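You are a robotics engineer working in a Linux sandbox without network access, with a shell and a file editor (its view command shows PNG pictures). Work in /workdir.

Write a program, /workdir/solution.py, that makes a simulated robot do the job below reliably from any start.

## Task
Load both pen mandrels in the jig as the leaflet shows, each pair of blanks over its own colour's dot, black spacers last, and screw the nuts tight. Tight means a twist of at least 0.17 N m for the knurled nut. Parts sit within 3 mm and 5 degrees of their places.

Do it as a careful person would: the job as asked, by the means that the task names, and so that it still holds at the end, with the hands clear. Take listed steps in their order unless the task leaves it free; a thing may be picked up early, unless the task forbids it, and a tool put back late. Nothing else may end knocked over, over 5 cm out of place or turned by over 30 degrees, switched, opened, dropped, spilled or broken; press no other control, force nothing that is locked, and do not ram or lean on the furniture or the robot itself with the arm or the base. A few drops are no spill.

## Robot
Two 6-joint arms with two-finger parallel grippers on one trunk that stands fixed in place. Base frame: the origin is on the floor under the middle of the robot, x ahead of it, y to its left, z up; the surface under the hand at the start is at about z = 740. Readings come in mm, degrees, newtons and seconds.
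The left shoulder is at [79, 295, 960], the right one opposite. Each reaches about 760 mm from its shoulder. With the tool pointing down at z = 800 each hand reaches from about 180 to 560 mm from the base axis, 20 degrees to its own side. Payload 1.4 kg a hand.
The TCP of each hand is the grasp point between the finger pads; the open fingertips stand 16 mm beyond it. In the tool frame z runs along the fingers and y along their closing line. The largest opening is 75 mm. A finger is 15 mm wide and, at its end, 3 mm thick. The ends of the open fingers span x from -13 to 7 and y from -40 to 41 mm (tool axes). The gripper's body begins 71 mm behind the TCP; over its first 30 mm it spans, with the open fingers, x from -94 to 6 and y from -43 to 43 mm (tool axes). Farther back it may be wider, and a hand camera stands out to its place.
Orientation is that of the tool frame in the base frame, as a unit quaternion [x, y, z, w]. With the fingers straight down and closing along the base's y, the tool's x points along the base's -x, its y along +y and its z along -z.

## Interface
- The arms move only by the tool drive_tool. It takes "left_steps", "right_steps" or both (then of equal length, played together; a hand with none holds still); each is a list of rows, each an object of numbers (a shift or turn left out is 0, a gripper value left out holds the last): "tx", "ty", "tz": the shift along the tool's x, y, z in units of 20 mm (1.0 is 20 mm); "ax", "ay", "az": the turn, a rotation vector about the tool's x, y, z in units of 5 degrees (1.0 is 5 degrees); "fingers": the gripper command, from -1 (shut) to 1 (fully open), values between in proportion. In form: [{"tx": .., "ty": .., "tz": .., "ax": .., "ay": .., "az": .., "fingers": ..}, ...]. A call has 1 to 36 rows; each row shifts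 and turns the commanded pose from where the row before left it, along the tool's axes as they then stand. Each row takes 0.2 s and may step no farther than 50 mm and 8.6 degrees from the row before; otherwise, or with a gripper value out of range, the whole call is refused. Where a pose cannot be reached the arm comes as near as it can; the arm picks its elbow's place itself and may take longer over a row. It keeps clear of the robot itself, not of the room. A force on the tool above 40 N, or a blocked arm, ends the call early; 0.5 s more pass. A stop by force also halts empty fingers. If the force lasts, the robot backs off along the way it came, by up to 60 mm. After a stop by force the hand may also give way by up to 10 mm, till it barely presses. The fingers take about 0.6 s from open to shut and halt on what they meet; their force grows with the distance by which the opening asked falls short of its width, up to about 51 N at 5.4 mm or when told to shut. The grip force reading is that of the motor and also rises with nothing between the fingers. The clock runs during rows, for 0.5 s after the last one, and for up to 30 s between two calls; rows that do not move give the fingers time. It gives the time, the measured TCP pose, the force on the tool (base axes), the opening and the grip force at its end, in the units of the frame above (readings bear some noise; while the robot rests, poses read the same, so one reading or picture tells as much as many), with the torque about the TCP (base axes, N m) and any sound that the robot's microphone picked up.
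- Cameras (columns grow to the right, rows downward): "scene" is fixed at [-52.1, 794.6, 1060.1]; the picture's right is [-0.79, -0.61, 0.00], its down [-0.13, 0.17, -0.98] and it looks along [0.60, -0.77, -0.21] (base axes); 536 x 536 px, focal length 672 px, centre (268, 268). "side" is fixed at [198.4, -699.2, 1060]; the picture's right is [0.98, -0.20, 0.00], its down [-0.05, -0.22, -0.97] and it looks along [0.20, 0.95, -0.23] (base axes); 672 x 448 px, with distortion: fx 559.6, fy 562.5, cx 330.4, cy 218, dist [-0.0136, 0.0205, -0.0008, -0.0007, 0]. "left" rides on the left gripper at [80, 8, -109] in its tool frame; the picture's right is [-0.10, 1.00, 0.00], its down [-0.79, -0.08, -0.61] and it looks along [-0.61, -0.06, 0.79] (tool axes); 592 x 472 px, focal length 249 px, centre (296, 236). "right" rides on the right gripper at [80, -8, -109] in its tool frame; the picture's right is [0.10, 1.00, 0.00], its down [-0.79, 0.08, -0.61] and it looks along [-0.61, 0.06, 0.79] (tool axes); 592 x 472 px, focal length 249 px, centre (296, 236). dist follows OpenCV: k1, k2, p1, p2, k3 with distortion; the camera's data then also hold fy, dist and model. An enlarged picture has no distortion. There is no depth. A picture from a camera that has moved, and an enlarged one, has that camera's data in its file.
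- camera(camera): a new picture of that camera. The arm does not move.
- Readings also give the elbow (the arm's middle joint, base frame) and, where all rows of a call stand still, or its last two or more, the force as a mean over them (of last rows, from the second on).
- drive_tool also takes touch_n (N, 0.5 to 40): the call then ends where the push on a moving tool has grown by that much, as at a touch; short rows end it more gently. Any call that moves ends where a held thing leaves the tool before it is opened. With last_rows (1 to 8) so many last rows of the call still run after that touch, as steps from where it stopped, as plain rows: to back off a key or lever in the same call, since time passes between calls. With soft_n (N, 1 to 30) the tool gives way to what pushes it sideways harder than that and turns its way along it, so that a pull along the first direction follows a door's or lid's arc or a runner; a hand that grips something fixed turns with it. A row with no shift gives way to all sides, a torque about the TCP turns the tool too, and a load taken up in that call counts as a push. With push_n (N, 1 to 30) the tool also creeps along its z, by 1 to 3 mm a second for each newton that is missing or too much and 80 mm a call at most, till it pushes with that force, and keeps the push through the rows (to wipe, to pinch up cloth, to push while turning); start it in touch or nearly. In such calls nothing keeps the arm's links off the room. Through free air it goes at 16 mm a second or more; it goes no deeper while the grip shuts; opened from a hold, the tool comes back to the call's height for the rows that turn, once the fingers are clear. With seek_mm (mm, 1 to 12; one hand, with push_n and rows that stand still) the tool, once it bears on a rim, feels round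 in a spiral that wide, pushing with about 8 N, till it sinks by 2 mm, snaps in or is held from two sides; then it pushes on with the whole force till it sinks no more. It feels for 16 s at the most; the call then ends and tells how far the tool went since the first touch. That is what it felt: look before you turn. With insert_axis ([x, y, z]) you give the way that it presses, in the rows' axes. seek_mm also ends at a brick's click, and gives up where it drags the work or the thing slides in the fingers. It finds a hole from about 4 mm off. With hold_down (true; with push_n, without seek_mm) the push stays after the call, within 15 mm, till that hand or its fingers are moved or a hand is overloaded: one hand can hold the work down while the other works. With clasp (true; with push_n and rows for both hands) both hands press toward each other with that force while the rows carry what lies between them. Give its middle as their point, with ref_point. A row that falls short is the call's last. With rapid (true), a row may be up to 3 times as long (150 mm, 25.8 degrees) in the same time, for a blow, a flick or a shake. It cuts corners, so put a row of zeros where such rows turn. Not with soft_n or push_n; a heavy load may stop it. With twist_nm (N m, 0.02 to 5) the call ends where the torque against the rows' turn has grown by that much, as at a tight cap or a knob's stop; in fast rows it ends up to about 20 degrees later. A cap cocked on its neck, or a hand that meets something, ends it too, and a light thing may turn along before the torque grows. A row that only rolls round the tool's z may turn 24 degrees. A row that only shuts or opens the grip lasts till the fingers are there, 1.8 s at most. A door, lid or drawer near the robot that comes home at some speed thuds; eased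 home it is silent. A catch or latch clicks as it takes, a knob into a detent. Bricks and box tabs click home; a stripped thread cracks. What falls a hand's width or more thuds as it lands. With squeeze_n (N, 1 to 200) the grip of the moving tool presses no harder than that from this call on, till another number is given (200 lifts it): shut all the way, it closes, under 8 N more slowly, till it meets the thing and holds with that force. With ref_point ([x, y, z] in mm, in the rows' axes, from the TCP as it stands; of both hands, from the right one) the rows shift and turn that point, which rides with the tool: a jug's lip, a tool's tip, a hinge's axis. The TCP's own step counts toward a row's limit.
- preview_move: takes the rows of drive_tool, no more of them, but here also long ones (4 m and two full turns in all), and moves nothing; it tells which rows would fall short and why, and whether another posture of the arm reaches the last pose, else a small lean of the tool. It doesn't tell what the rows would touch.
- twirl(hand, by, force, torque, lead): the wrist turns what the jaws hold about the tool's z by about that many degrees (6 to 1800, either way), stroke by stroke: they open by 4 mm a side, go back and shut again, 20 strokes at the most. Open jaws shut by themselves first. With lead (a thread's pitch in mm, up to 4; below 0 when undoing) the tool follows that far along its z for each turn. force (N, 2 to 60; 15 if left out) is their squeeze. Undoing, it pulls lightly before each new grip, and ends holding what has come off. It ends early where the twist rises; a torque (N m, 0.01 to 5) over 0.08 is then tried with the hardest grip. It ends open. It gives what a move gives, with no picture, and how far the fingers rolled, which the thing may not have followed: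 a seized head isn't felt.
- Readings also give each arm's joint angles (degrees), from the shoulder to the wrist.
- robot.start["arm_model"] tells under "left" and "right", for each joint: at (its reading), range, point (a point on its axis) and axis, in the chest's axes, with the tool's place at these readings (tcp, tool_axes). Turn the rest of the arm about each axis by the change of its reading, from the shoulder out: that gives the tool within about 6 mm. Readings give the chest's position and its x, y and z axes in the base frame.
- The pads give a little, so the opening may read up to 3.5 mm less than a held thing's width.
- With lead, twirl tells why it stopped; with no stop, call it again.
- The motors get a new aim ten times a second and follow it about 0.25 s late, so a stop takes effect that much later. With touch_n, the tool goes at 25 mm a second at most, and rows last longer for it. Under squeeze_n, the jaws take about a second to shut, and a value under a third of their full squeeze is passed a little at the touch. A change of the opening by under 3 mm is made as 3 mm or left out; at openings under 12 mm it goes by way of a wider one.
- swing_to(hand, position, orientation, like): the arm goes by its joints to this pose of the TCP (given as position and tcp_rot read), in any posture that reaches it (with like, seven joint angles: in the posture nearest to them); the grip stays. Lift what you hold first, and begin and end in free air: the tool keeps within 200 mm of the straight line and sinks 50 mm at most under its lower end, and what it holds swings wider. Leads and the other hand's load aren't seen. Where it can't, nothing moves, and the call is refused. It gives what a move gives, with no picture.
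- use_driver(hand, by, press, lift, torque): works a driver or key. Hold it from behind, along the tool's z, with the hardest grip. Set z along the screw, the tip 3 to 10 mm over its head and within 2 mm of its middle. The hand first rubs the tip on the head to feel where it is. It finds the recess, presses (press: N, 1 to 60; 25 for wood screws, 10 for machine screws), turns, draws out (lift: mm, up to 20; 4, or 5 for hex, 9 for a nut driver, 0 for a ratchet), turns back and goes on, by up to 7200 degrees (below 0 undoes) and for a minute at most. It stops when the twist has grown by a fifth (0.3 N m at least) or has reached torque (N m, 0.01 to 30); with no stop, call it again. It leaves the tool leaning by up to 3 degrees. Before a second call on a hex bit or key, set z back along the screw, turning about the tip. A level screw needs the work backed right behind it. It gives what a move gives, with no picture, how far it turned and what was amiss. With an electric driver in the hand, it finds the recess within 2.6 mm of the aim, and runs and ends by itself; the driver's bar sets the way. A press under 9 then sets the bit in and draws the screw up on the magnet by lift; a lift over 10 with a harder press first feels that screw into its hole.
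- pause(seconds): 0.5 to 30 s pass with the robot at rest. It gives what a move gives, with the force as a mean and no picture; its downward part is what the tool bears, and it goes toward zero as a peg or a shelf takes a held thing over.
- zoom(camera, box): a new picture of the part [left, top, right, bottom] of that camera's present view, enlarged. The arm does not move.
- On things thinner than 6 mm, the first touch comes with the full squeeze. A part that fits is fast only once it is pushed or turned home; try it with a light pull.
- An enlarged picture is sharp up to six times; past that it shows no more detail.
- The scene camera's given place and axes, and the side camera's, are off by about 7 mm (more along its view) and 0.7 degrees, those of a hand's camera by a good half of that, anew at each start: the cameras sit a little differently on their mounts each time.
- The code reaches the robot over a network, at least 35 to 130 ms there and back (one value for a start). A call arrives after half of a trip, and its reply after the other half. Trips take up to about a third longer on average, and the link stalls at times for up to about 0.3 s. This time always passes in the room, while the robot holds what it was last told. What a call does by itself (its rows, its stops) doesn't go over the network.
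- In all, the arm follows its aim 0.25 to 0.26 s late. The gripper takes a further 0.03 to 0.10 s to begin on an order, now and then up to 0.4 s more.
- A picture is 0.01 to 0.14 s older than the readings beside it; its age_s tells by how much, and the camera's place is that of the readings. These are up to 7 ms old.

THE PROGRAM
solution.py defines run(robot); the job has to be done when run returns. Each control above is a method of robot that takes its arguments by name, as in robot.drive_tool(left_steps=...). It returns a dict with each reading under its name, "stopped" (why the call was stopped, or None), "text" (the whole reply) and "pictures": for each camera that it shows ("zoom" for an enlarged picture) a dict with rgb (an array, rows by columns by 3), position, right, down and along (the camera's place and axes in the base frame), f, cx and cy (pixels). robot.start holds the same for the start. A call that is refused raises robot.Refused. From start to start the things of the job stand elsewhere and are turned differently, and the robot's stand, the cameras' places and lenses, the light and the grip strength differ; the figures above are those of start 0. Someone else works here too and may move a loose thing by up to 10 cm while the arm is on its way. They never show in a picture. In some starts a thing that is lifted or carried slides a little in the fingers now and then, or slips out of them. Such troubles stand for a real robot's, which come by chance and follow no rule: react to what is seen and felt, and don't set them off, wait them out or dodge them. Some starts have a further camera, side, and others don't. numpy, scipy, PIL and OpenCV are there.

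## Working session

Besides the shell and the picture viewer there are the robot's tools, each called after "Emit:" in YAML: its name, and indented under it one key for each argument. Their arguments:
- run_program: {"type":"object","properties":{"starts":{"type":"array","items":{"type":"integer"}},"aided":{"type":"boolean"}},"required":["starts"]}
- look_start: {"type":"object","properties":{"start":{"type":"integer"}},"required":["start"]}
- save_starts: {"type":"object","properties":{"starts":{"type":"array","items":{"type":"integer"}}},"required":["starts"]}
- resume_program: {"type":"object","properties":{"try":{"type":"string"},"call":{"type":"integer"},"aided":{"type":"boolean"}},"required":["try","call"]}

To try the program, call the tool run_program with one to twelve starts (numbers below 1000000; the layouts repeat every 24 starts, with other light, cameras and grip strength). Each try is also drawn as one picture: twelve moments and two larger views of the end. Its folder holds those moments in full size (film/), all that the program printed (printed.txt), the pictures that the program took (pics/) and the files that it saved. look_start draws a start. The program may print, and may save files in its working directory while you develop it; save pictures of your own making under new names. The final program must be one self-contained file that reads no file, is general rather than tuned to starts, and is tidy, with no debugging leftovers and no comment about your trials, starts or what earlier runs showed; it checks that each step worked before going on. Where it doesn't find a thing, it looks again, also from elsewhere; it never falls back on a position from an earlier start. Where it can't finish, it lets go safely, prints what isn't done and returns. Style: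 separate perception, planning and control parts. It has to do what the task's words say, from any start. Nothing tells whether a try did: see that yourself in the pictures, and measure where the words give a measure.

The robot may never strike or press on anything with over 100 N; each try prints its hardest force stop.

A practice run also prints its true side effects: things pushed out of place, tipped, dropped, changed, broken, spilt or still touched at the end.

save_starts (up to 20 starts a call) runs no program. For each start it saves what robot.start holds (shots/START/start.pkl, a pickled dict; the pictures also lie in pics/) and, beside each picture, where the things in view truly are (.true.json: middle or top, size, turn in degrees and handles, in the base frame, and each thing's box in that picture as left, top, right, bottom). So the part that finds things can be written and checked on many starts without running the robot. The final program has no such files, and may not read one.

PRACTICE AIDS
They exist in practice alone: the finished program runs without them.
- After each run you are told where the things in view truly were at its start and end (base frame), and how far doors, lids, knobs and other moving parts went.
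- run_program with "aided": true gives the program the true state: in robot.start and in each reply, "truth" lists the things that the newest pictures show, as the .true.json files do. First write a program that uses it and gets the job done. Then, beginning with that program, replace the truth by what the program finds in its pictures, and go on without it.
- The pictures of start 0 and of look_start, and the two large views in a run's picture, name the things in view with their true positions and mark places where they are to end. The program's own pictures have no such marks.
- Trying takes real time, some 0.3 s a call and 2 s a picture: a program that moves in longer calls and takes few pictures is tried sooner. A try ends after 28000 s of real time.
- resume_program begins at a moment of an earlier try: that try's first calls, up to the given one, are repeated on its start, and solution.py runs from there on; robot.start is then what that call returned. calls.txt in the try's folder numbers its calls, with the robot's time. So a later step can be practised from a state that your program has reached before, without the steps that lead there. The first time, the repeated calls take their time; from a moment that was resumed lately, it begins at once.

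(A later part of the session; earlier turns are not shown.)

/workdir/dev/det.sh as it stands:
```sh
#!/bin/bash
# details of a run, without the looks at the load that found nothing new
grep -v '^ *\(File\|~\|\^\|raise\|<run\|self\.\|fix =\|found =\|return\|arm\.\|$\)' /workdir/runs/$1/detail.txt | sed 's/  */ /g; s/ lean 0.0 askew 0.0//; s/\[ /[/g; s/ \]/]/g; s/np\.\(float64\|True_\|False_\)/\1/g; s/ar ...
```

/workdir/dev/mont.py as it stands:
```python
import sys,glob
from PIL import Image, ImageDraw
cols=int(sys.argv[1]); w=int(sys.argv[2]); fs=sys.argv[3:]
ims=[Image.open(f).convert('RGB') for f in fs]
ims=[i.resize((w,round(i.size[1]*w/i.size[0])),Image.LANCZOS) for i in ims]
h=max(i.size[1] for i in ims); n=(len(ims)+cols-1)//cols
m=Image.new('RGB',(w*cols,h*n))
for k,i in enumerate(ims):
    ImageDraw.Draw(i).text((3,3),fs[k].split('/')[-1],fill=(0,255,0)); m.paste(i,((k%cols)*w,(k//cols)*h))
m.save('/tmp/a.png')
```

Emit:
run_program:
  starts: [7,9,10,14,15,16,18,19,20,21,22,1]

```text
start 7: the program ran to its end; ended at 502 s after 303 calls; force stops 0; side effects: none; picture: runs/040_start7/film.png
truly, at the start (base frame, mm): pen mandrel middle [436.0, 200.0, 871.0], turned -90.0 degrees; steel bushing middle [564.0, -232.0, 745.0], turned 40.0 degrees; purple pen blank middle [298.0, 67.0, 765.0], turned 80.0 degrees; brass bushing middle [528.0, 49.0, 746.0], turned 37.0 degrees; purple pen blank middle [341.0, -163.0, 765.0], turned -99.0 degrees; steel bushing middle [248.0, 154.0, 745.0], turned 144.0 degrees; black spacer middle [351.0, -307.0, 748.0], turned 100.0 degrees; pen mandrel middle [504.0, 200.0, 871.0], turned -90.0 degrees; steel bushing middle [299.0, -27.0, 745.0], turned -40.0 degrees; yellow pen blank middle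 [293.0, 114.0, 765.0], turned 123.0 degrees; brass bushing middle [304.0, -302.0, 746.0], turned -123.0 degrees; yellow pen blank middle [544.0, -20.0, 765.0], turned 178.0 degrees; steel bushing middle [286.0, -78.0, 745.0], turned -7.0 degrees; black spacer middle [352.0, -119.0, 748.0], turned 58.0 degrees; knurled nut middle [258.0, -118.0, 745.0], turned 78.0 degrees; knurled nut middle [523.0, -178.0, 745.0], turned 153.0 degrees
truly, at the end (base frame, mm): pen mandrel middle [440.0, 5.0, 871.0], turned -151.0 degrees; steel bushing middle [440.0, -105.0, 829.0], turned 66.0 degrees; purple pen blank middle [440.0, 5.0, 860.0], turned -11.0 degrees; brass bushing middle [528.0, 49.0, 746.0], turned 37.0 degrees; purple pen blank middle [341.0, -163.0, 765.0], turned -99.0 degrees; steel bushing middle [248.0, 154.0, 745.0], turned 144.0 degrees; black spacer middle [351.0, -307.0, 748.0], turned 100.0 degrees; pen mandrel middle [440.0, -105.0, 871.0], turned -153.0 degrees; steel bushing middle [299.0, -27.0, 745.0], turned -40.0 degrees; yellow pen blank middle [440.0, -105.0, 860.0], turned -4.0 degrees; brass bushing middle [304.0, -302.0, 746.0], turned -123.0 degrees; yellow pen blank middle [544.0, -20.0, 765.0], turned 178.0 degrees; steel bushing middle [440.0, 5.0, 829.0], turned 12.0 degrees; black spacer middle [352.0, -119.0, 748.0], turned 58.0 degrees; knurled nut middle [258.0, -118.0, 745.0], turned 78.0 degrees; knurled nut middle [523.0, -178.0, 745.0], turned 153.0 degrees
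The job is not done: enough.
calls 303 setbacks 0 t 502 real 347 [3, 3] [False, False]

start 9: the program ran to its end; ended at 678 s after 368 calls; force stops 0; side effects: none; picture: runs/040_start9/film.png
truly, at the start (base frame, mm): pen mandrel middle [486.0, 200.0, 871.0], turned -90.0 degrees; steel bushing middle [600.0, -50.0, 745.0], turned -65.0 degrees; purple pen blank middle [630.0, 288.0, 765.0], turned -79.0 degrees; brass bushing middle [530.0, -274.0, 746.0], turned -96.0 degrees; purple pen blank middle [320.0, 12.0, 765.0], turned 105.0 degrees; steel bushing middle [344.0, -29.0, 745.0], turned 119.0 degrees; black spacer middle [323.0, -229.0, 748.0], turned 116.0 degrees; pen mandrel middle [554.0, 200.0, 871.0], turned -90.0 degrees; steel bushing middle [296.0, -193.0, 745.0], turned 23.0 degrees; yellow pen blank middle [288.0, 149.0, 765.0], turned -87.0 degrees; brass bushing middle [408.0, 60.0, 746.0], turned 108.0 degrees; yellow pen blank middle [391.0, 246.0, 765.0], turned 153.0 degrees; steel bushing middle [373.0, -72.0, 745.0], turned 36.0 degrees; black spacer middle [561.0, 21.0, 748.0], turned -34.0 degrees; knurled nut middle [379.0, -139.0, 745.0], turned 88.0 degrees; knurled nut middle [675.0, -243.0, 745.0], turned -64.0 degrees
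truly, at the end (base frame, mm): pen mandrel middle [490.0, 5.0, 871.0], turned -147.0 degrees; steel bushing middle [490.0, 5.0, 829.0], turned -64.0 degrees; purple pen blank middle [630.0, 288.0, 765.0], turned -79.0 degrees; brass bushing middle [530.0, -274.0, 746.0], turned -96.0 degrees; purple pen blank middle [490.0, 5.0, 860.0], turned -178.0 degrees; steel bushing middle [344.0, -29.0, 745.0], turned 119.0 degrees; black spacer middle [323.0, -229.0, 748.0], turned 116.0 degrees; pen mandrel middle [490.0, -105.0, 871.0], turned -150.0 degrees; steel bushing middle [296.0, -193.0, 745.0], turned 23.0 degrees; yellow pen blank middle [490.0, -104.0, 860.0], turned -180.0 degrees; brass bushing middle [408.0, 60.0, 746.0], turned 108.0 degrees; yellow pen blank middle [391.0, 246.0, 765.0], turned 153.0 degrees; steel bushing middle [490.0, -104.0, 829.0], turned 14.0 degrees; black spacer middle [561.0, 21.0, 748.0], turned -34.0 degrees; knurled nut middle [379.0, -139.0, 745.0], turned 88.0 degrees; knurled nut middle [675.0, -243.0, 745.0], turned -64.0 degrees
The job is not done: enough.
calls 368 setbacks 0 t 678 real 450 [3, 3] [False, False]

start 10: the program ran to its end; ended at 817 s after 521 calls; force stops 0; side effects: none; picture: runs/040_start10/film.png
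truly, at the start (base frame, mm): pen mandrel middle [536.0, 300.0, 871.0], turned -90.0 degrees; steel bushing middle [412.0, -55.0, 745.0], turned 156.0 degrees; purple pen blank middle [391.0, 221.0, 765.0], turned -135.0 degrees; brass bushing middle [491.0, -121.0, 746.0], turned -13.0 degrees; purple pen blank middle [439.0, 342.0, 765.0], turned 117.0 degrees; steel bushing middle [397.0, -133.0, 745.0], turned -35.0 degrees; black spacer middle [458.0, -78.0, 748.0], turned -97.0 degrees; pen mandrel middle [604.0, 300.0, 871.0], turned -90.0 degrees; steel bushing middle [415.0, -17.0, 745.0], turned 154.0 degrees; yellow pen blank middle [381.0, 106.0, 765.0], turned -117.0 degrees; brass bushing middle [362.0, -123.0, 746.0], turned 67.0 degrees; yellow pen blank middle [377.0, 312.0, 765.0], turned -174.0 degrees; steel bushing middle [603.0, -93.0, 745.0], turned -145.0 degrees; black spacer middle [631.0, 54.0, 748.0], turned 119.0 degrees; knurled nut middle [434.0, -210.0, 745.0], turned -6.0 degrees; knurled nut middle [548.0, 211.0, 745.0], turned -123.0 degrees
truly, at the end (base frame, mm): pen mandrel middle [540.0, 105.0, 871.0], turned -149.0 degrees; steel bushing middle [540.0, -4.0, 829.0], turned 171.0 degrees; purple pen blank middle [540.0, 105.0, 860.0], turned -85.0 degrees; brass bushing middle [491.0, -121.0, 746.0], turned -13.0 degrees; purple pen blank middle [439.0, 342.0, 765.0], turned 117.0 degrees; steel bushing middle [397.0, -133.0, 745.0], turned -35.0 degrees; black spacer middle [458.0, -78.0, 748.0], turned -97.0 degrees; pen mandrel middle [540.0, -5.0, 871.0], turned -90.0 degrees; steel bushing middle [540.0, 105.0, 829.0], turned -153.0 degrees; yellow pen blank middle [540.0, -4.0, 860.0], turned -90.0 degrees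; brass bushing middle [362.0, -123.0, 746.0], turned 67.0 degrees; yellow pen blank middle [377.0, 312.0, 765.0], turned -174.0 degrees; steel bushing middle [603.0, -93.0, 745.0], turned -145.0 degrees; black spacer middle [382.0, 28.0, 748.0], turned 126.0 degrees; knurled nut middle [434.0, -210.0, 745.0], turned -6.0 degrees; knurled nut middle [548.0, 211.0, 745.0], turned -123.0 degrees
The job is not done: enough.
calls 521 setbacks 1 t 817 real 520 [3, 3] [False, False]

start 14: the program ran to its end; ended at 868 s after 550 calls; force stops 0; side effects: none; picture: runs/040_start14/film.png
truly, at the start (base frame, mm): pen mandrel middle [536.0, 300.0, 871.0], turned -90.0 degrees; steel bushing middle [619.0, -21.0, 745.0], turned -111.0 degrees; purple pen blank middle [389.0, 99.0, 765.0], turned -148.0 degrees; brass bushing middle [446.0, 132.0, 746.0], turned -156.0 degrees; purple pen blank middle [634.0, 128.0, 765.0], turned -169.0 degrees; steel bushing middle [449.0, 97.0, 745.0], turned 26.0 degrees; black spacer middle [384.0, -14.0, 748.0], turned -54.0 degrees; pen mandrel middle [604.0, 300.0, 871.0], turned -90.0 degrees; steel bushing middle [728.0, -180.0, 745.0], turned 34.0 degrees; yellow pen blank middle [438.0, 172.0, 765.0], turned -139.0 degrees; brass bushing middle [679.0, 67.0, 746.0], turned 155.0 degrees; yellow pen blank middle [661.0, 186.0, 765.0], turned -139.0 degrees; steel bushing middle [477.0, -166.0, 745.0], turned -174.0 degrees; black spacer middle [449.0, 247.0, 748.0], turned -73.0 degrees; knurled nut middle [360.0, -196.0, 745.0], turned -163.0 degrees; knurled nut middle [439.0, 24.0, 745.0], turned 132.0 degrees
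truly, at the end (base frame, mm): pen mandrel middle [540.0, 105.0, 871.0], turned -151.0 degrees; purple pen blank middle [540.0, 105.0, 860.0], turned -90.0 degrees; brass bushing middle [446.0, 132.0, 746.0], turned -156.0 degrees; purple pen blank middle [634.0, 128.0, 765.0], turned -169.0 degrees; steel bushing middle [449.0, 97.0, 745.0], turned 26.0 degrees; black spacer middle [384.0, -14.0, 748.0], turned -54.0 degrees; pen mandrel middle [540.0, -5.0, 871.0], turned -89.0 degrees; steel bushing middle [728.0, -180.0, 745.0], turned 34.0 degrees; yellow pen blank middle [540.0, -5.0, 860.0], turned 180.0 degrees; brass bushing middle [654.0, -15.0, 746.0], turned 156.0 degrees; yellow pen blank middle [661.0, 186.0, 765.0], turned -139.0 degrees; steel bushing middle [540.0, -5.0, 829.0], turned -172.0 degrees; black spacer middle [449.0, 247.0, 748.0], turned -73.0 degrees; knurled nut middle [360.0, -196.0, 745.0], turned -163.0 degrees; knurled nut middle [439.0, 24.0, 745.0], turned 132.0 degrees; wooden apple middle [400.0, 660.0, 769.0], turned 90.0 degrees
The job is not done: enough.
calls 550 setbacks 4 t 868 real 534 [3, 3] [False, False]

start 15: the program ran to its end; ended at 630 s after 372 calls; force stops 0; side effects: none; picture: runs/040_start15/film.png
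truly, at the start (base frame, mm): pen mandrel middle [436.0, 250.0, 871.0], turned -90.0 degrees; steel bushing middle [551.0, -278.0, 745.0], turned 105.0 degrees; purple pen blank middle [264.0, 226.0, 765.0], turned -60.0 degrees; brass bushing middle [588.0, 13.0, 746.0], turned 3.0 degrees; purple pen blank middle [421.0, 145.0, 765.0], turned -94.0 degrees; steel bushing middle [547.0, -233.0, 745.0], turned 108.0 degrees; black spacer middle [329.0, -251.0, 748.0], turned -16.0 degrees; pen mandrel middle [504.0, 250.0, 871.0], turned -90.0 degrees; steel bushing middle [228.0, -139.0, 745.0], turned 75.0 degrees; yellow pen blank middle [273.0, 149.0, 765.0], turned 177.0 degrees; brass bushing middle [291.0, -165.0, 746.0], turned -71.0 degrees; yellow pen blank middle [253.0, 18.0, 765.0], turned 53.0 degrees; steel bushing middle [558.0, -42.0, 745.0], turned 118.0 degrees; black spacer middle [305.0, -68.0, 748.0], turned 45.0 degrees; knurled nut middle [290.0, -122.0, 745.0], turned -35.0 degrees; knurled nut middle [549.0, 38.0, 745.0], turned 98.0 degrees
truly, at the end (base frame, mm): pen mandrel middle [440.0, -55.0, 871.0], turned -149.0 degrees; steel bushing middle [440.0, -55.0, 829.0], turned 143.0 degrees; purple pen blank middle [264.0, 226.0, 765.0], turned -60.0 degrees; brass bushing middle [588.0, 13.0, 746.0], turned 3.0 degrees; purple pen blank middle [440.0, 55.0, 860.0], turned -90.0 degrees; steel bushing middle [440.0, 55.0, 829.0], turned 143.0 degrees; black spacer middle [329.0, -251.0, 748.0], turned -16.0 degrees; pen mandrel middle [440.0, 55.0, 871.0], turned -149.0 degrees; steel bushing middle [228.0, -139.0, 745.0], turned 75.0 degrees; yellow pen blank middle [440.0, -55.0, 860.0], turned 91.0 degrees; brass bushing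 middle [291.0, -165.0, 746.0], turned -71.0 degrees; yellow pen blank middle [253.0, 18.0, 765.0], turned 53.0 degrees; steel bushing middle [558.0, -42.0, 745.0], turned 118.0 degrees; black spacer middle [305.0, -68.0, 748.0], turned 45.0 degrees; knurled nut middle [290.0, -122.0, 745.0], turned -35.0 degrees; knurled nut middle [549.0, 38.0, 745.0], turned 98.0 degrees
The job is not done: enough.
calls 372 setbacks 0 t 630 real 421 [3, 3] [False, False]

start 16: the program ran to its end; ended at 739 s after 497 calls; force stops 0; side effects: none; picture: runs/040_start16/film.png
truly, at the start (base frame, mm): pen mandrel middle [536.0, 350.0, 871.0], turned -90.0 degrees; steel bushing middle [380.0, -158.0, 745.0], turned 168.0 degrees; purple pen blank middle [404.0, 315.0, 765.0], turned -145.0 degrees; brass bushing middle [399.0, 95.0, 746.0], turned 40.0 degrees; purple pen blank middle [632.0, 152.0, 765.0], turned -136.0 degrees; steel bushing middle [410.0, 229.0, 745.0], turned 142.0 degrees; black spacer middle [449.0, 122.0, 748.0], turned 68.0 degrees; pen mandrel middle [604.0, 350.0, 871.0], turned -90.0 degrees; steel bushing middle [553.0, -23.0, 745.0], turned 70.0 degrees; yellow pen blank middle [625.0, 253.0, 765.0], turned 120.0 degrees; brass bushing middle [434.0, 5.0, 746.0], turned 107.0 degrees; yellow pen blank middle [476.0, 194.0, 765.0], turned -175.0 degrees; steel bushing middle [632.0, -97.0, 745.0], turned -82.0 degrees; black spacer middle [539.0, 208.0, 748.0], turned -32.0 degrees; knurled nut middle [380.0, 6.0, 745.0], turned 127.0 degrees; knurled nut middle [449.0, -110.0, 745.0], turned -55.0 degrees
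truly, at the end (base frame, mm): pen mandrel middle [540.0, 155.0, 871.0], turned -90.0 degrees; steel bushing middle [540.0, 45.0, 829.0], turned -171.0 degrees; purple pen blank middle [540.0, 155.0, 860.0], turned -180.0 degrees; brass bushing middle [399.0, 95.0, 746.0], turned 40.0 degrees; purple pen blank middle [632.0, 152.0, 765.0], turned -136.0 degrees; steel bushing middle [540.0, 155.0, 829.0], turned 146.0 degrees; black spacer middle [449.0, 122.0, 748.0], turned 68.0 degrees; pen mandrel middle [540.0, 45.0, 871.0], turned -148.0 degrees; steel bushing middle [553.0, -23.0, 745.0], turned 70.0 degrees; yellow pen blank middle [625.0, 253.0, 765.0], turned 120.0 degrees; brass bushing middle [434.0, 5.0, 746.0], turned 107.0 degrees; yellow pen blank middle [540.0, 45.0, 860.0], turned -177.0 degrees; steel bushing middle [632.0, -97.0, 745.0], turned -82.0 degrees; black spacer middle [390.0, -70.0, 748.0], turned -19.0 degrees; knurled nut middle [380.0, 6.0, 745.0], turned 127.0 degrees; knurled nut middle [449.0, -110.0, 745.0], turned -55.0 degrees
The job is not done: enough.
calls 497 setbacks 1 t 739 real 519 [3, 3] [False, False]

start 18: the program ran to its end; ended at 1252 s after 840 calls; force stops 0; side effects: none; picture: runs/040_start18/film.png
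truly, at the start (base frame, mm): pen mandrel middle [436.0, 250.0, 871.0], turned -90.0 degrees; steel bushing middle [437.0, -205.0, 745.0], turned -41.0 degrees; purple pen blank middle [347.0, 68.0, 765.0], turned -98.0 degrees; brass bushing middle [232.0, -130.0, 746.0], turned -39.0 degrees; purple pen blank middle [322.0, 158.0, 765.0], turned -56.0 degrees; steel bushing middle [587.0, 65.0, 745.0], turned -99.0 degrees; black spacer middle [381.0, -269.0, 748.0], turned -130.0 degrees; pen mandrel middle [504.0, 250.0, 871.0], turned -90.0 degrees; steel bushing middle [267.0, -108.0, 745.0], turned -133.0 degrees; yellow pen blank middle [548.0, 69.0, 765.0], turned 70.0 degrees; brass bushing middle [537.0, 2.0, 746.0], turned 125.0 degrees; yellow pen blank middle [550.0, 111.0, 765.0], turned 78.0 degrees; steel bushing middle [231.0, -223.0, 745.0], turned -51.0 degrees; black spacer middle [401.0, -132.0, 748.0], turned 114.0 degrees; knurled nut middle [327.0, -152.0, 745.0], turned 32.0 degrees; knurled nut middle [496.0, -193.0, 745.0], turned 58.0 degrees
truly, at the end (base frame, mm): pen mandrel middle [440.0, -55.0, 871.0], turned -147.0 degrees; steel bushing middle [440.0, -55.0, 829.0], turned -30.0 degrees; purple pen blank middle [347.0, 68.0, 765.0], turned -98.0 degrees; brass bushing middle [232.0, -130.0, 746.0], turned -39.0 degrees; purple pen blank middle [440.0, 55.0, 860.0], turned 0.0 degrees; steel bushing middle [587.0, 65.0, 745.0], turned -99.0 degrees; black spacer middle [381.0, -269.0, 748.0], turned -130.0 degrees; pen mandrel middle [440.0, 55.0, 871.0], turned -148.0 degrees; steel bushing middle [440.0, 55.0, 829.0], turned -95.0 degrees; yellow pen blank middle [548.0, 69.0, 765.0], turned 70.0 degrees; brass bushing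 middle [537.0, 2.0, 746.0], turned 125.0 degrees; yellow pen blank middle [440.0, -55.0, 860.0], turned 2.0 degrees; steel bushing middle [231.0, -223.0, 745.0], turned -51.0 degrees; black spacer middle [401.0, -132.0, 748.0], turned 114.0 degrees; knurled nut middle [327.0, -152.0, 745.0], turned 32.0 degrees; knurled nut middle [496.0, -193.0, 745.0], turned 58.0 degrees
The job is not done: enough.
calls 840 setbacks 1 t 1252 real 756 [3, 3] [False, False]

start 19: the program ran to its end; ended at 636 s after 388 calls; force stops 0; side effects: none; picture: runs/040_start19/film.png
truly, at the start (base frame, mm): pen mandrel middle [536.0, 250.0, 871.0], turned -90.0 degrees; steel bushing middle [433.0, 16.0, 745.0], turned 22.0 degrees; purple pen blank middle [617.0, 148.0, 765.0], turned 13.0 degrees; brass bushing middle [538.0, -262.0, 746.0], turned 131.0 degrees; purple pen blank middle [407.0, 162.0, 765.0], turned -59.0 degrees; steel bushing middle [396.0, -272.0, 745.0], turned -28.0 degrees; black spacer middle [344.0, -224.0, 748.0], turned -47.0 degrees; pen mandrel middle [604.0, 250.0, 871.0], turned -90.0 degrees; steel bushing middle [436.0, 99.0, 745.0], turned 171.0 degrees; yellow pen blank middle [543.0, 168.0, 765.0], turned -63.0 degrees; brass bushing middle [478.0, -149.0, 746.0], turned 177.0 degrees; yellow pen blank middle [334.0, 227.0, 765.0], turned 168.0 degrees; steel bushing middle [435.0, -75.0, 745.0], turned -168.0 degrees; black spacer middle [638.0, -67.0, 748.0], turned 158.0 degrees; knurled nut middle [376.0, -14.0, 745.0], turned 62.0 degrees; knurled nut middle [484.0, -204.0, 745.0], turned -107.0 degrees
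truly, at the end (base frame, mm): pen mandrel middle [540.0, 55.0, 871.0], turned -90.0 degrees; steel bushing middle [540.0, 55.0, 829.0], turned 31.0 degrees; purple pen blank middle [617.0, 148.0, 765.0], turned 13.0 degrees; brass bushing middle [538.0, -262.0, 746.0], turned 131.0 degrees; purple pen blank middle [540.0, 55.0, 860.0], turned 8.0 degrees; steel bushing middle [396.0, -272.0, 745.0], turned -28.0 degrees; black spacer middle [344.0, -224.0, 748.0], turned -47.0 degrees; pen mandrel middle [540.0, -55.0, 871.0], turned -151.0 degrees; steel bushing middle [436.0, 99.0, 745.0], turned 171.0 degrees; yellow pen blank middle [543.0, 168.0, 765.0], turned -63.0 degrees; brass bushing middle [478.0, -149.0, 746.0], turned 177.0 degrees; yellow pen blank middle [540.0, -55.0, 860.0], turned 89.0 degrees; steel bushing middle [540.0, -54.0, 829.0], turned -170.0 degrees; black spacer middle [638.0, -67.0, 748.0], turned 158.0 degrees; knurled nut middle [376.0, -14.0, 745.0], turned 62.0 degrees; knurled nut middle [484.0, -204.0, 745.0], turned -107.0 degrees
The job is not done: enough.
calls 388 setbacks 0 t 636 real 431 [3, 3] [False, False]

start 20: the program ran to its end; ended at 650 s after 390 calls; force stops 0; side effects: none; picture: runs/040_start20/film.png
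truly, at the start (base frame, mm): pen mandrel middle [486.0, 200.0, 871.0], turned -90.0 degrees; steel bushing middle [368.0, 64.0, 745.0], turned -70.0 degrees; purple pen blank middle [478.0, 107.0, 765.0], turned -13.0 degrees; brass bushing middle [617.0, -140.0, 746.0], turned -170.0 degrees; purple pen blank middle [385.0, 143.0, 765.0], turned 156.0 degrees; steel bushing middle [381.0, -77.0, 745.0], turned 154.0 degrees; black spacer middle [469.0, -272.0, 748.0], turned 169.0 degrees; pen mandrel middle [554.0, 200.0, 871.0], turned -90.0 degrees; steel bushing middle [565.0, -179.0, 745.0], turned 151.0 degrees; yellow pen blank middle [332.0, -40.0, 765.0], turned 125.0 degrees; brass bushing middle [375.0, -184.0, 746.0], turned -180.0 degrees; yellow pen blank middle [365.0, -140.0, 765.0], turned -24.0 degrees; steel bushing middle [513.0, -211.0, 745.0], turned 64.0 degrees; black spacer middle [307.0, -224.0, 748.0], turned -108.0 degrees; knurled nut middle [299.0, -267.0, 745.0], turned -22.0 degrees; knurled nut middle [450.0, -181.0, 745.0], turned 8.0 degrees
truly, at the end (base frame, mm): pen mandrel middle [490.0, 5.0, 871.0], turned -90.0 degrees; steel bushing middle [490.0, 5.0, 829.0], turned -62.0 degrees; purple pen blank middle [478.0, 107.0, 765.0], turned -13.0 degrees; brass bushing middle [617.0, -140.0, 746.0], turned -170.0 degrees; purple pen blank middle [489.0, 5.0, 860.0], turned -179.0 degrees; steel bushing middle [381.0, -77.0, 745.0], turned 154.0 degrees; black spacer middle [469.0, -272.0, 748.0], turned 169.0 degrees; pen mandrel middle [490.0, -105.0, 871.0], turned -150.0 degrees; steel bushing middle [565.0, -179.0, 745.0], turned 151.0 degrees; yellow pen blank middle [490.0, -104.0, 860.0], turned 90.0 degrees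; brass bushing middle [375.0, -184.0, 746.0], turned -180.0 degrees; yellow pen blank middle [365.0, -140.0, 765.0], turned -24.0 degrees; steel bushing middle [490.0, -105.0, 829.0], turned 85.0 degrees; black spacer middle [307.0, -224.0, 748.0], turned -108.0 degrees; knurled nut middle [299.0, -267.0, 745.0], turned -22.0 degrees; knurled nut middle [450.0, -181.0, 745.0], turned 8.0 degrees
The job is not done: enough.
calls 390 setbacks 0 t 650 real 460 [3, 3] [False, False]

start 21: the program ran to its end; ended at 770 s after 421 calls; force stops 4, the hardest at 51 N; side effects: none; picture: runs/040_start21/film.png
truly, at the start (base frame, mm): pen mandrel middle [436.0, 300.0, 871.0], turned -90.0 degrees; steel bushing middle [432.0, -157.0, 745.0], turned -42.0 degrees; purple pen blank middle [570.0, 11.0, 765.0], turned -150.0 degrees; brass bushing middle [360.0, -122.0, 746.0], turned 167.0 degrees; purple pen blank middle [571.0, 63.0, 765.0], turned -169.0 degrees; steel bushing middle [389.0, 236.0, 745.0], turned 164.0 degrees; black spacer middle [368.0, -50.0, 748.0], turned -149.0 degrees; pen mandrel middle [504.0, 300.0, 871.0], turned -90.0 degrees; steel bushing middle [488.0, -83.0, 745.0], turned 105.0 degrees; yellow pen blank middle [531.0, 71.0, 765.0], turned -141.0 degrees; brass bushing middle [331.0, 114.0, 746.0], turned -61.0 degrees; yellow pen blank middle [300.0, 33.0, 765.0], turned -54.0 degrees; steel bushing middle [545.0, -36.0, 745.0], turned 13.0 degrees; black spacer middle [272.0, -45.0, 748.0], turned -60.0 degrees; knurled nut middle [328.0, -165.0, 745.0], turned -24.0 degrees; knurled nut middle [223.0, -229.0, 745.0], turned 112.0 degrees
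truly, at the end (base frame, mm): pen mandrel middle [436.0, 301.0, 871.0], turned -89.0 degrees; steel bushing middle [432.0, -157.0, 745.0], turned -42.0 degrees; purple pen blank middle [570.0, 11.0, 765.0], turned -150.0 degrees; brass bushing middle [360.0, -122.0, 746.0], turned 167.0 degrees; purple pen blank middle [571.0, 63.0, 765.0], turned -169.0 degrees; steel bushing middle [389.0, 236.0, 745.0], turned 164.0 degrees; black spacer middle [368.0, -50.0, 748.0], turned -149.0 degrees; pen mandrel middle [440.0, -5.0, 871.0], turned 152.0 degrees; steel bushing middle [488.0, -83.0, 745.0], turned 105.0 degrees; yellow pen blank middle [531.0, 71.0, 765.0], turned -141.0 degrees; brass bushing middle [331.0, 114.0, 746.0], turned -61.0 degrees; yellow pen blank middle [300.0, 33.0, 765.0], turned -54.0 degrees; steel bushing middle [545.0, -36.0, 745.0], turned 13.0 degrees; black spacer middle [272.0, -45.0, 748.0], turned -60.0 degrees; knurled nut middle [328.0, -165.0, 745.0], turned -24.0 degrees; knurled nut middle [223.0, -229.0, 745.0], turned 112.0 degrees
The job is not done: a thing is not found again (mandrel).
calls 421 setbacks 8 t 769 real 594 [0, 1] [False, False]

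start 22: the program ran to its end; ended at 568 s after 331 calls; force stops 0; side effects: none; picture: runs/040_start22/film.png
truly, at the start (base frame, mm): pen mandrel middle [436.0, 300.0, 871.0], turned -90.0 degrees; steel bushing middle [384.0, 160.0, 745.0], turned 86.0 degrees; purple pen blank middle [353.0, 199.0, 765.0], turned 104.0 degrees; brass bushing middle [322.0, -175.0, 746.0], turned -165.0 degrees; purple pen blank middle [344.0, -17.0, 765.0], turned -174.0 degrees; steel bushing middle [348.0, 113.0, 745.0], turned 66.0 degrees; black spacer middle [240.0, -229.0, 748.0], turned 13.0 degrees; pen mandrel middle [504.0, 300.0, 871.0], turned -90.0 degrees; steel bushing middle [429.0, 192.0, 745.0], turned 16.0 degrees; yellow pen blank middle [566.0, 41.0, 765.0], turned 124.0 degrees; brass bushing middle [381.0, -114.0, 746.0], turned -46.0 degrees; yellow pen blank middle [289.0, 247.0, 765.0], turned 23.0 degrees; steel bushing middle [255.0, -68.0, 745.0], turned 49.0 degrees; black spacer middle [527.0, 91.0, 748.0], turned -124.0 degrees; knurled nut middle [325.0, -85.0, 745.0], turned 171.0 degrees; knurled nut middle [442.0, -93.0, 745.0], turned 154.0 degrees
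truly, at the end (base frame, mm): pen mandrel middle [440.0, 105.0, 871.0], turned -90.0 degrees; steel bushing middle [384.0, 160.0, 745.0], turned 86.0 degrees; purple pen blank middle [353.0, 199.0, 765.0], turned 104.0 degrees; brass bushing middle [322.0, -175.0, 746.0], turned -165.0 degrees; purple pen blank middle [440.0, 105.0, 860.0], turned -90.0 degrees; steel bushing middle [440.0, -5.0, 829.0], turned 76.0 degrees; black spacer middle [240.0, -229.0, 748.0], turned 13.0 degrees; pen mandrel middle [440.0, -5.0, 871.0], turned -150.0 degrees; steel bushing middle [429.0, 192.0, 745.0], turned 16.0 degrees; yellow pen blank middle [440.0, -5.0, 860.0], turned 1.0 degrees; brass bushing middle [381.0, -114.0, 746.0], turned -46.0 degrees; yellow pen blank middle [289.0, 247.0, 765.0], turned 23.0 degrees; steel bushing middle [440.0, 105.0, 829.0], turned 81.0 degrees; black spacer middle [527.0, 91.0, 748.0], turned -124.0 degrees; knurled nut middle [325.0, -85.0, 745.0], turned 171.0 degrees; knurled nut middle [442.0, -93.0, 745.0], turned 154.0 degrees
The job is not done: enough.
calls 331 setbacks 0 t 568 real 393 [3, 3] [False, False]

start 1: the program ran to its end; ended at 440 s after 238 calls; force stops 0; side effects: none; picture: runs/040_start1/film.png
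truly, at the start (base frame, mm): pen mandrel middle [486.0, 250.0, 871.0], turned -90.0 degrees; steel bushing middle [405.0, -113.0, 745.0], turned -97.0 degrees; purple pen blank middle [593.0, 15.0, 765.0], turned -11.0 degrees; brass bushing middle [404.0, -44.0, 746.0], turned -16.0 degrees; purple pen blank middle [385.0, 220.0, 765.0], turned -44.0 degrees; steel bushing middle [393.0, 95.0, 745.0], turned 90.0 degrees; black spacer middle [444.0, -259.0, 748.0], turned 51.0 degrees; pen mandrel middle [554.0, 250.0, 871.0], turned -90.0 degrees; steel bushing middle [303.0, -62.0, 745.0], turned -12.0 degrees; yellow pen blank middle [443.0, -153.0, 765.0], turned 100.0 degrees; brass bushing middle [344.0, -154.0, 746.0], turned -154.0 degrees; yellow pen blank middle [405.0, 56.0, 765.0], turned -41.0 degrees; steel bushing middle [578.0, -23.0, 745.0], turned -145.0 degrees; black spacer middle [386.0, -186.0, 748.0], turned 126.0 degrees; knurled nut middle [435.0, -208.0, 745.0], turned -114.0 degrees; knurled nut middle [281.0, -286.0, 745.0], turned 158.0 degrees
truly, at the end (base frame, mm): pen mandrel middle [582.0, -65.0, 751.0], turned 177.0 degrees; steel bushing middle [405.0, -113.0, 745.0], turned -97.0 degrees; purple pen blank middle [332.0, 2.0, 765.0], turned 0.0 degrees; brass bushing middle [404.0, -44.0, 746.0], turned -16.0 degrees; purple pen blank middle [385.0, 220.0, 765.0], turned -44.0 degrees; steel bushing middle [393.0, 95.0, 745.0], turned 90.0 degrees; black spacer middle [444.0, -259.0, 748.0], turned 51.0 degrees; pen mandrel middle [490.0, 55.0, 871.0], turned -88.0 degrees; steel bushing middle [303.0, -62.0, 745.0], turned -12.0 degrees; yellow pen blank middle [443.0, -153.0, 765.0], turned 100.0 degrees; brass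 bushing middle [344.0, -154.0, 746.0], turned -154.0 degrees; yellow pen blank middle [405.0, 56.0, 765.0], turned -41.0 degrees; steel bushing middle [663.0, -84.0, 746.0], turned 87.0 degrees; black spacer middle [386.0, -186.0, 748.0], turned 126.0 degrees; knurled nut middle [435.0, -208.0, 745.0], turned -114.0 degrees; knurled nut middle [281.0, -286.0, 745.0], turned 158.0 degrees
The job is not done: no hand can get at the next part.
calls 238 setbacks 4 t 440 real 309 [1, 0] [False, False]
```

```bash
cd /workdir; for s in 1 21; do echo "== $s"; dev/det.sh 040_start$s | head -70; done
```

```text
== 1
 > purple [590. 9.] r tilt 45 lean 0 askew 0 az 0.0 90.0 cost 10.8 [330. 0.] call 71 see 0 t 168
 pick [-0.19 -1.59 -1.96]
 > mandrel [485. 245.] l tilt 62 az 160.0 340.0 cost 5.1 purple call 100 see 7 t 226
 load [0.1 -0.2 0.1] [-0.3 -0.3 -3.1] 0.80
 load [0.3 -0.2 -0.1] [0.1 0.3 2.9] 0.79
Trying again: the mandrel has slid through the fingers.
 !1 deliver raise_mandrel look_at_load find_held_mandrel call 127 see 17 gap [5.4, 30.6]
Setback: the mandrel has slid through the fingers.
 load [7.6 -3.6 20.1] [0.2 -0.9 -20.] 0.56
 !2 recover set_mandrel_aside stand_on_table bring straight glide glide drive send call 134 see 19 gap [5.8, 30.6]
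Setback: the left arm was stopped: stopped in row 21 (left hand): the arm was blocked; the commanded pose is now the measured one.
 load [-36.6 15.4 -41.1] [13.6 19.9 -24.9] 0.50
 lower 0 81.0 [602.2 16.6 821.] [-0.21 0.1 0.97]
 > mandrel [554. 244.] l tilt 62 az 170.0 350.0 cost 5.2 purple call 149 see 23 t 317
 load [-0.5 0.1 0.] [0. 0.1 -2.8] 0.74
 load [-5.5 1.3 0.7] [0.1 -0.5 -10.4] 0.75
 stand [-5.5 0.6 0.4]
 > mandrel [602. 17.] l tilt 62 az 200.0 320.0 cost 7.4 yellow call 212 see 42 t 392
 !3 take take take come_from_the_side look call 217 see 43 gap [30.6, 30.6]
Setback: the mandrel is not seen where it should be.
 review 2 [('mandrel', ([581., -12., 751.]), True_, 176, float64(0.71))] []
 !4 call 233 see 71 gap [42.5, 30.6]
The job is not done: no hand can get at the next part.
calls 238 setbacks 4 t 440 real 309 [1, 0] [False, False]
== 21
 > mandrel [512. 295.] l tilt 62 az 280.0 340.0 cost 5.0 purple call 73 see 0 t 179
 !1 take take take come_from_the_side look call 78 see 1 gap [28.3, 75.0]
Setback: the mandrel is not seen where it should be.
 > mandrel [512. 295.] l tilt 62 az 310.0 310.0 cost 5.4 yellow call 83 see 1 t 206
 !2 take take take come_from_the_side straight glide glide drive send call 89 see 2 gap [30.4, 75.0]
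Setback: the left arm was stopped: stopped in row 6 (left hand): the force on the tool passed its limit at 50 N (the readings are from after the stop)
 > mandrel [536. 361.] l tilt 57 az 260.0 320.0 cost 6.4 yellow call 92 see 2 t 221
 !3 take take take come_from_the_side travel follow glide glide drive send call 96 see 2 gap [30.6, 75.0]
Setback: the left arm was stopped: stopped in row 15 (left hand): the force on the tool passed its limit at 46 N (the readings are from after the stop
 > mandrel [512. 295.] l tilt 62 az 340.0 340.0 cost 6.5 purple call 99 see 2 t 234
 !4 take take take come_from_the_side call 103 see 3 gap [30.6, 75.0]
Setback: the mandrel is turned.
 > mandrel [514. 293.] l tilt 62 az 260.0 320.0 cost 6.9 yellow call 106 see 3 t 249
 !5 take take take call 129 see 5 gap [32.2, 75.0]
Setback: the fingers do not get round the mandrel.
 > mandrel [515. 295.] l tilt 57 az 10.0 310.0 cost 7.2 yellow call 132 see 5 t 316
 load [-2.6 2.6 0.2] [1. 1. -1.3] 0.76
 stand [0.7 -0.7 0.6]
 > mandrel [536. 361.] l tilt 62 az 350.0 350.0 cost 6.8 purple call 194 see 28 t 400
 !6 take take take come_from_the_side look call 199 see 29 gap [30.6, 75.0]
Setback: the mandrel is not seen where it should be.
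 > mandrel [536. 361.] l tilt 57 az 230.0 350.0 cost 7.4 purple call 202 see 29 t 417
 !7 take take take come_from_the_side travel follow glide glide drive send call 207 see 29 gap [26.7, 75.0]
Setback: the left arm was stopped: stopped in row 16 (left hand): the force on the tool passed its limit at 43 N (the readings are from after the stop
 review 24 [('mandrel', ([444., -8., 871.]), False_, -1, 0.0)] ['mandrel']
 !8 review review call 417 see 521 gap [38.6, 75.0]
The job is not done: a thing is not found again (mandrel).
calls 421 setbacks 8 t 769 real 594 [0, 1] [False, False]
```

```bash
cd /workdir; for s in 7 9 10 14 15 16 18 19 20 22; do echo "== $s"; dev/det.sh 040_start$s | grep -E '^ >|Trying|Setback| !|review|lower ' | cut -c1-120; done
```

```text
== 7
 > mandrel [421. 213.] l tilt 62 az 10.0 310.0 cost 5.6 purple call 72 see 0 t 170
 > mandrel [487. 212.] l tilt 62 az 10.0 310.0 cost 5.5 yellow call 113 see 16 t 227
 > steel [277. -72.] l tilt 45 az 300.0 320.0 cost 4.9 purple call 176 see 39 t 296
 > steel [559. -220.] r tilt 45 az 10.0 30.0 cost 4.9 yellow call 203 see 48 t 336
 > purple [285. 73.] r tilt 48 az 0.0 0.0 cost 5.8 purple call 233 see 57 t 387
 > yellow [279. 121.] r tilt 48 az 90.0 0.0 cost 6.6 yellow call 264 see 68 t 433
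== 9
 > steel [599. -40.] r tilt 39 lean 0 askew 0.0 az 60.0 40.0 cost 5.7 [310. -100.] call 94 see 0 t 222
 > mandrel [482. 211.] l tilt 62 az 190.0 310.0 cost 5.5 purple call 121 see 6 t 283
 > mandrel [549. 210.] l tilt 62 az 190.0 310.0 cost 6.1 yellow call 177 see 30 t 368
 > steel [373. -66.] r tilt 45 az 40.0 20.0 cost 4.9 yellow call 233 see 65 t 436
 > steel [312. -101.] l tilt 45 az 320.0 320.0 cost 4.9 purple call 264 see 74 t 494
 > yellow [285. 154.] r tilt 37 az 90.0 0.0 cost 7.4 yellow call 299 see 86 t 550
 > purple [319. 17.] l tilt 48 az 270.0 0.0 cost 6.0 purple call 327 see 95 t 602
== 10
 > spacer [637. 73.] l tilt 45 lean -10 askew 0.0 az 310.0 330.0 cost 15.9 [390. 40.] call 72 see 0 t 175
 > mandrel [543. 324.] l tilt 62 az 30.0 330.0 cost 5.3 purple call 121 see 9 t 263
 > mandrel [605. 318.] l tilt 62 az 20.0 320.0 cost 5.8 yellow call 176 see 29 t 334
 !1 take take take come_from_the_side call 180 see 30 gap [30.4, 75.0]
Setback: the mandrel is turned.
 > mandrel [609. 320.] l tilt 62 az 340.0 340.0 cost 5.9 yellow call 183 see 30 t 345
Trying again: the left arm can't go straight to its goal.
 > steel [422. -2.] l tilt 45 az 330.0 340.0 cost 5.0 purple call 300 see 81 t 492
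 > steel [420. -40.] l tilt 49 az 320.0 330.0 cost 6.1 yellow call 337 see 92 t 545
 > purple [393. 234.] l tilt 48 az 270.0 0.0 cost 5.7 purple call 388 see 105 t 615
 > yellow [385. 120.] l tilt 57 az 270.0 0.0 cost 8.7 yellow call 445 see 119 t 699
== 14
 > brass [664. 60.] l tilt 45 lean 20 askew 0.0 az 290.0 310.0 cost 17.4 [390. -100.] call 74 see 0 t 177
 !1 take take take come_from_above look call 78 see 1 gap [27.6, 75.0]
Setback: the brass is not seen where it should be.
 review 2 [('brass', ([640., -21., 746.]), False_, 0, float64(0.95))] []
 > steel [605. -27.] r tilt 45 lean 0 askew 0.0 az 70.0 30.0 cost 10.2 [430. -100.] call 89 see 9 t 210
 !2 deliver put_down straight glide glide drive send call 112 see 14 gap [39.7, 0.0]
Setback: the right arm was stopped: stopped in row 6 (right hand): the held thing left the tool; the commanded pose is n
 review 2 [('steel', ([433., -104., 746.]), False_, 0, float64(0.83))] []
 > mandrel [522. 293.] l tilt 62 az 170.0 350.0 cost 5.2 purple call 130 see 50 t 283
 !3 take take take come_from_the_side call 137 see 51 gap [29.8, 12.1]
Setback: the mandrel is turned.
 > mandrel [512. 296.] l tilt 62 az 200.0 320.0 cost 5.2 purple call 140 see 51 t 310
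 !4 take take take come_from_the_side call 144 see 52 gap [29.8, 12.1]
Setback: the mandrel is turned.
 > mandrel [527. 294.] l tilt 62 az 230.0 350.0 cost 6.8 purple call 147 see 52 t 322
 > mandrel [589. 293.] l tilt 62 az 180.0 0.0 cost 6.3 yellow call 198 see 71 t 385
 > steel [433. -104.] l tilt 45 az 310.0 330.0 cost 5.2 purple call 255 see 94 t 447
 > steel [462. -172.] r tilt 45 az 20.0 30.0 cost 5.3 yellow call 401 see 126 t 627
 > purple [374. 93.] l tilt 48 az 270.0 0.0 cost 5.5 purple call 453 see 139 t 705
 > yellow [424. 166.] r tilt 57 az 0.0 0.0 cost 9.1 yellow call 510 see 153 t 792
== 15
 > mandrel [431. 254.] l tilt 62 az 190.0 310.0 cost 5.3 yellow call 93 see 0 t 224
 > mandrel [500. 249.] l tilt 62 az 200.0 320.0 cost 5.3 purple call 146 see 22 t 291
 > steel [544. -278.] r tilt 45 az 0.0 30.0 cost 4.9 yellow call 196 see 40 t 352
 > steel [539. -233.] r tilt 45 az 10.0 40.0 cost 4.9 purple call 230 see 50 t 411
 > purple [416. 145.] l tilt 37 az 0.0 0.0 cost 6.9 purple call 257 see 59 t 451
 > yellow [268. 150.] r tilt 37 az 90.0 0.0 cost 7.1 yellow call 318 see 76 t 540
== 16
 > spacer [534. 220.] l tilt 39 lean -10 askew 0.0 az 300.0 340.0 cost 15.9 [410. 180.] call 70 see 0 t 166
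 !1 take take take lift call 90 see 4 gap [25.0, 74.9]
Setback: the spacer slid in the fingers.
 > spacer [534. 221.] l tilt 4 lean -20 askew 0.0 az 50.0 50.0 cost 15.3 [390. -60.] call 93 see 4 t 210
 > mandrel [531. 366.] l tilt 62 az 180.0 0.0 cost 5.2 purple call 118 see 14 t 253
 > mandrel [595. 363.] l tilt 62 az 200.0 320.0 cost 5.4 yellow call 171 see 32 t 322
 > steel [404. 238.] l tilt 45 az 350.0 350.0 cost 4.9 purple call 230 see 56 t 386
 > steel [384. -149.] l tilt 45 az 310.0 330.0 cost 5.3 yellow call 271 see 67 t 443
 > purple [396. 324.] l tilt 48 az 0.0 0.0 cost 5.5 purple call 303 see 77 t 487
 > yellow [472. 205.] l tilt 48 az 0.0 0.0 cost 5.9 yellow call 349 see 89 t 552
== 18
 > mandrel [424. 257.] l tilt 62 az 190.0 310.0 cost 5.4 yellow call 72 see 0 t 172
 > mandrel [495. 260.] l tilt 62 az 190.0 310.0 cost 5.4 purple call 133 see 24 t 255
 > steel [435. -197.] r tilt 45 az 10.0 30.0 cost 4.9 yellow call 191 see 45 t 331
 > steel [263. -104.] l tilt 45 az 290.0 330.0 cost 5.0 purple call 224 see 55 t 392
 > purple [312. 163.] l tilt 48 az 270.0 0.0 cost 6.2 purple call 257 see 65 t 452
 > yellow [541. 121.] l tilt 48 az 180.0 0.0 cost 9.1 yellow call 291 see 75 t 506
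Trying again: the yellow does not go onto the rod.
Trying again: the yellow does not go onto the rod.
Trying again: the yellow does not go onto the rod.
 !1 deliver thread_part engage call 740 see 196 gap [18.5, 27.0]
Setback: the yellow does not go onto the rod.
 > yellow [541. 117.] l tilt 32 lean 0 askew 0 az 180.0 270.0 cost 6.5 [290. -40.] call 751 see 198 t 1098
 > yellow [293. -39.] r tilt 48 az 0.0 0.0 cost 6.2 yellow call 794 see 205 t 1165
== 19
 > mandrel [539. 253.] l tilt 62 az 340.0 340.0 cost 5.3 purple call 93 see 0 t 215
 > mandrel [604. 255.] l tilt 62 az 10.0 310.0 cost 6.6 yellow call 153 see 18 t 298
Trying again: the socket is not seen where it should be.
 > steel [436. 18.] l tilt 45 az 320.0 330.0 cost 5.1 purple call 228 see 53 t 376
 > steel [440. -72.] r tilt 45 az 30.0 30.0 cost 5.2 yellow call 276 see 66 t 442
 > purple [409. 164.] l tilt 48 az 270.0 0.0 cost 6.5 purple call 320 see 79 t 509
 > yellow [336. 227.] r tilt 48 az 0.0 0.0 cost 7.8 yellow call 352 see 88 t 568
== 20
 > mandrel [489. 200.] l tilt 62 az 350.0 350.0 cost 5.4 purple call 72 see 0 t 168
 > mandrel [562. 199.] l tilt 62 az 10.0 310.0 cost 6.2 yellow call 120 see 27 t 241
 > steel [511. -215.] r tilt 45 az 10.0 20.0 cost 4.9 yellow call 181 see 63 t 319
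 > steel [369. 61.] l tilt 45 az 320.0 330.0 cost 5.0 purple call 222 see 75 t 387
 > yellow [332. -43.] r tilt 48 az 0.0 0.0 cost 5.2 yellow call 294 see 94 t 488
 > purple [386. 140.] l tilt 48 az 270.0 0.0 cost 6.0 purple call 335 see 106 t 555
== 22
 > yellow [565. 41.] l tilt 32 lean 0 askew 0 az 270.0 270.0 cost 4.5 [270. 20.] call 71 see 0 t 173
 > mandrel [435. 300.] l tilt 62 az 160.0 340.0 cost 5.3 purple call 97 see 6 t 224
 > mandrel [504. 302.] l tilt 62 az 190.0 310.0 cost 5.1 yellow call 141 see 23 t 283
 > steel [348. 112.] l tilt 45 az 320.0 320.0 cost 4.9 yellow call 206 see 51 t 354
 > steel [255. -69.] l tilt 45 az 290.0 330.0 cost 5.1 purple call 235 see 60 t 400
 > purple [343. -17.] l tilt 48 az 270.0 0.0 cost 5.8 purple call 261 see 69 t 440
 > yellow [269. 22.] r tilt 48 az 90.0 0.0 cost 6.0 yellow call 296 see 79 t 494
```

```bash
cd /workdir; sed -n '/^11[0-9] /,/^149 /p' runs/040_start1/readings.txt | cut -c1-190; cd runs/040_start1; python3 ../../dev/mont.py 4 400 see_01[2-9].jpg see_02[0-3].jpg
```

```text
111 254.2 drive l n4 {'rapid': True} p[485.8 250.5 854.9] F[0. 0. 0.] T[0.02 0.03 0.01] gap 30.2 g 0  
112 255.6 drive l n4 {'rapid': True} p[485.4 250.  855.3] F[-1.  0. -1.] T[-0.04  0.04  0.  ] gap 30.2 g 0  
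113 257.0 drive l n4 {'rapid': True} p[485.4 250.9 855.3] F[ 1.  0. -0.] T[0.02 0.02 0.  ] gap 30.2 g 0  
114 258.3 drive l n2 {'squeeze_n': 200} p[485.5 250.3 855.3] F[0. 1. 0.] T[-0.05 -0.01 -0.02] gap 5.4 g 51  
115 261.1 drive l n11  p[485.5 253.  924.1] F[-1. -0. -4.] T[ 0.03 -0.03 -0.06] gap 5.4 g 51  
117 262.0 swing l n0  p[485.4 253.  924.1] F[-0. -1. -4.] T[ 0.    0.   -0.06] gap 5.4 g 51  
118 263.8 drive l n6  p[478.5 218.3 922.7] F[ 3.  1. -2.] T[0.07 0.03 0.  ] gap 5.4 g 51  
120 265.6 drive l n5  p[466.8 179.2 924.4] F[ 4. -0. -2.] T[ 0.05  0.04 -0.04] gap 5.4 g 51  
122 267.4 drive l n5  p[450.7 142.  924.9] F[ 3.  1. -2.] T[ 0.04  0.04 -0.03] gap 5.4 g 51  
124 269.0 drive l n4  p[443.8 124.  935.9] F[ 3.  0. -2.] T[-0.01 -0.06 -0.04] gap 5.4 g 51  
126 271.5 drive l n4  p[445.  126.2 936.1] F[ 2.  0. -1.] T[ 0.04  0.03 -0.04] gap 5.4 g 51  
130 275.1 drive l n4  p[444.6 125.1 936. ] F[ 1. -1. -3.] T[-0.05 -0.04 -0.09] gap 5.4 g 51  
131 276.5 swing l n0  p[444.5 125.2 936. ] F[ 2. -0. -2.] T[ 0.02 -0.09 -0.05] gap 5.4 g 51  
132 278.7 drive l n8  p[457.8 135.7 934.2] F[-2.  0.  5.] T[-0.1   0.28  0.02] gap 5.4 g 51  
133 283.9 drive l n21  p[488.1 124.1 933. ] F[-1. -1.  2.] T[-0.06  0.11  0.03] gap 5.8 g 52 stopped in row 21 (left hand): the arm was blocked; the commanded pose is now the measured one {'
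134 284.7 swing l n0  p[488.2 123.4 933.6] F[-0.  0.  1.] T[-0.05  0.05  0.04] gap 5.8 g 51  {'stops so far': 1}
137 287.2 drive l n4  p[488.  122.6 934.7] F[-0. -0. -4.] T[-0.06 -0.06 -0.05] gap 5.8 g 51  {'stops so far': 1}
138 288.7 swing l n0  p[487.7 122.6 934.7] F[ 2. -0. -4.] T[-0.06 -0.04  0.02] gap 5.8 g 51  {'stops so far': 1}
139 293.1 drive l n19  p[570.4  53.8 934.9] F[-3.  1. -1.] T[-0.07  0.    0.  ] gap 5.8 g 51  {'stops so far': 1}
140 296.7 drive l n15  p[579.5  42.6 931.8] F[-5. -1.  9.] T[-0.13  0.55  0.07] gap 5.8 g 51  {'stops so far': 1}
142 299.8 drive l n8  p[579.6  43.3 931. ] F[-3. -1. 10.] T[-0.07  0.5  -0.01] gap 5.4 g 51  {'stops so far': 1}
143 302.1 drive l n9  p[580.   43.7 931.1] F[-3. -1. 10.] T[-0.15  0.46  0.  ] gap 5.4 g 51  {'stops so far': 1}
144 304.5 drive l n9  p[579.6  43.9 931. ] F[-2. -1.  9.] T[-0.19  0.36  0.02] gap 5.4 g 51  {'stops so far': 1}
145 306.9 drive l n9  p[579.4  44.2 931. ] F[-3. -2.  9.] T[-0.15  0.42 -0.01] gap 5.4 g 51  {'stops so far': 1}
146 309.2 drive l n9  p[579.3  44.4 930.9] F[-2. -0.  9.] T[-0.07  0.44 -0.03] gap 5.4 g 51  {'stops so far': 1}
147 313.6 drive l n19  p[581.3  43.3 930.6] F[-5. -1. 10.] T[-0.11  0.55  0.06] gap 5.4 g 51  {'stops so far': 1}
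148 314.7 drive l n2  p[578.5  53.9 863.4] F[ 0.  0. -0.] T[-0.02 -0.05 -0.02] gap 37.4 g 0  {'stops so far': 1}
149 316.9 drive l n8  p[547.3  88.2 858. ] F[ 1. -1. -2.] T[-0.02  0.03  0.06] gap 37.4 g 0  {'stops so far': 1}
```

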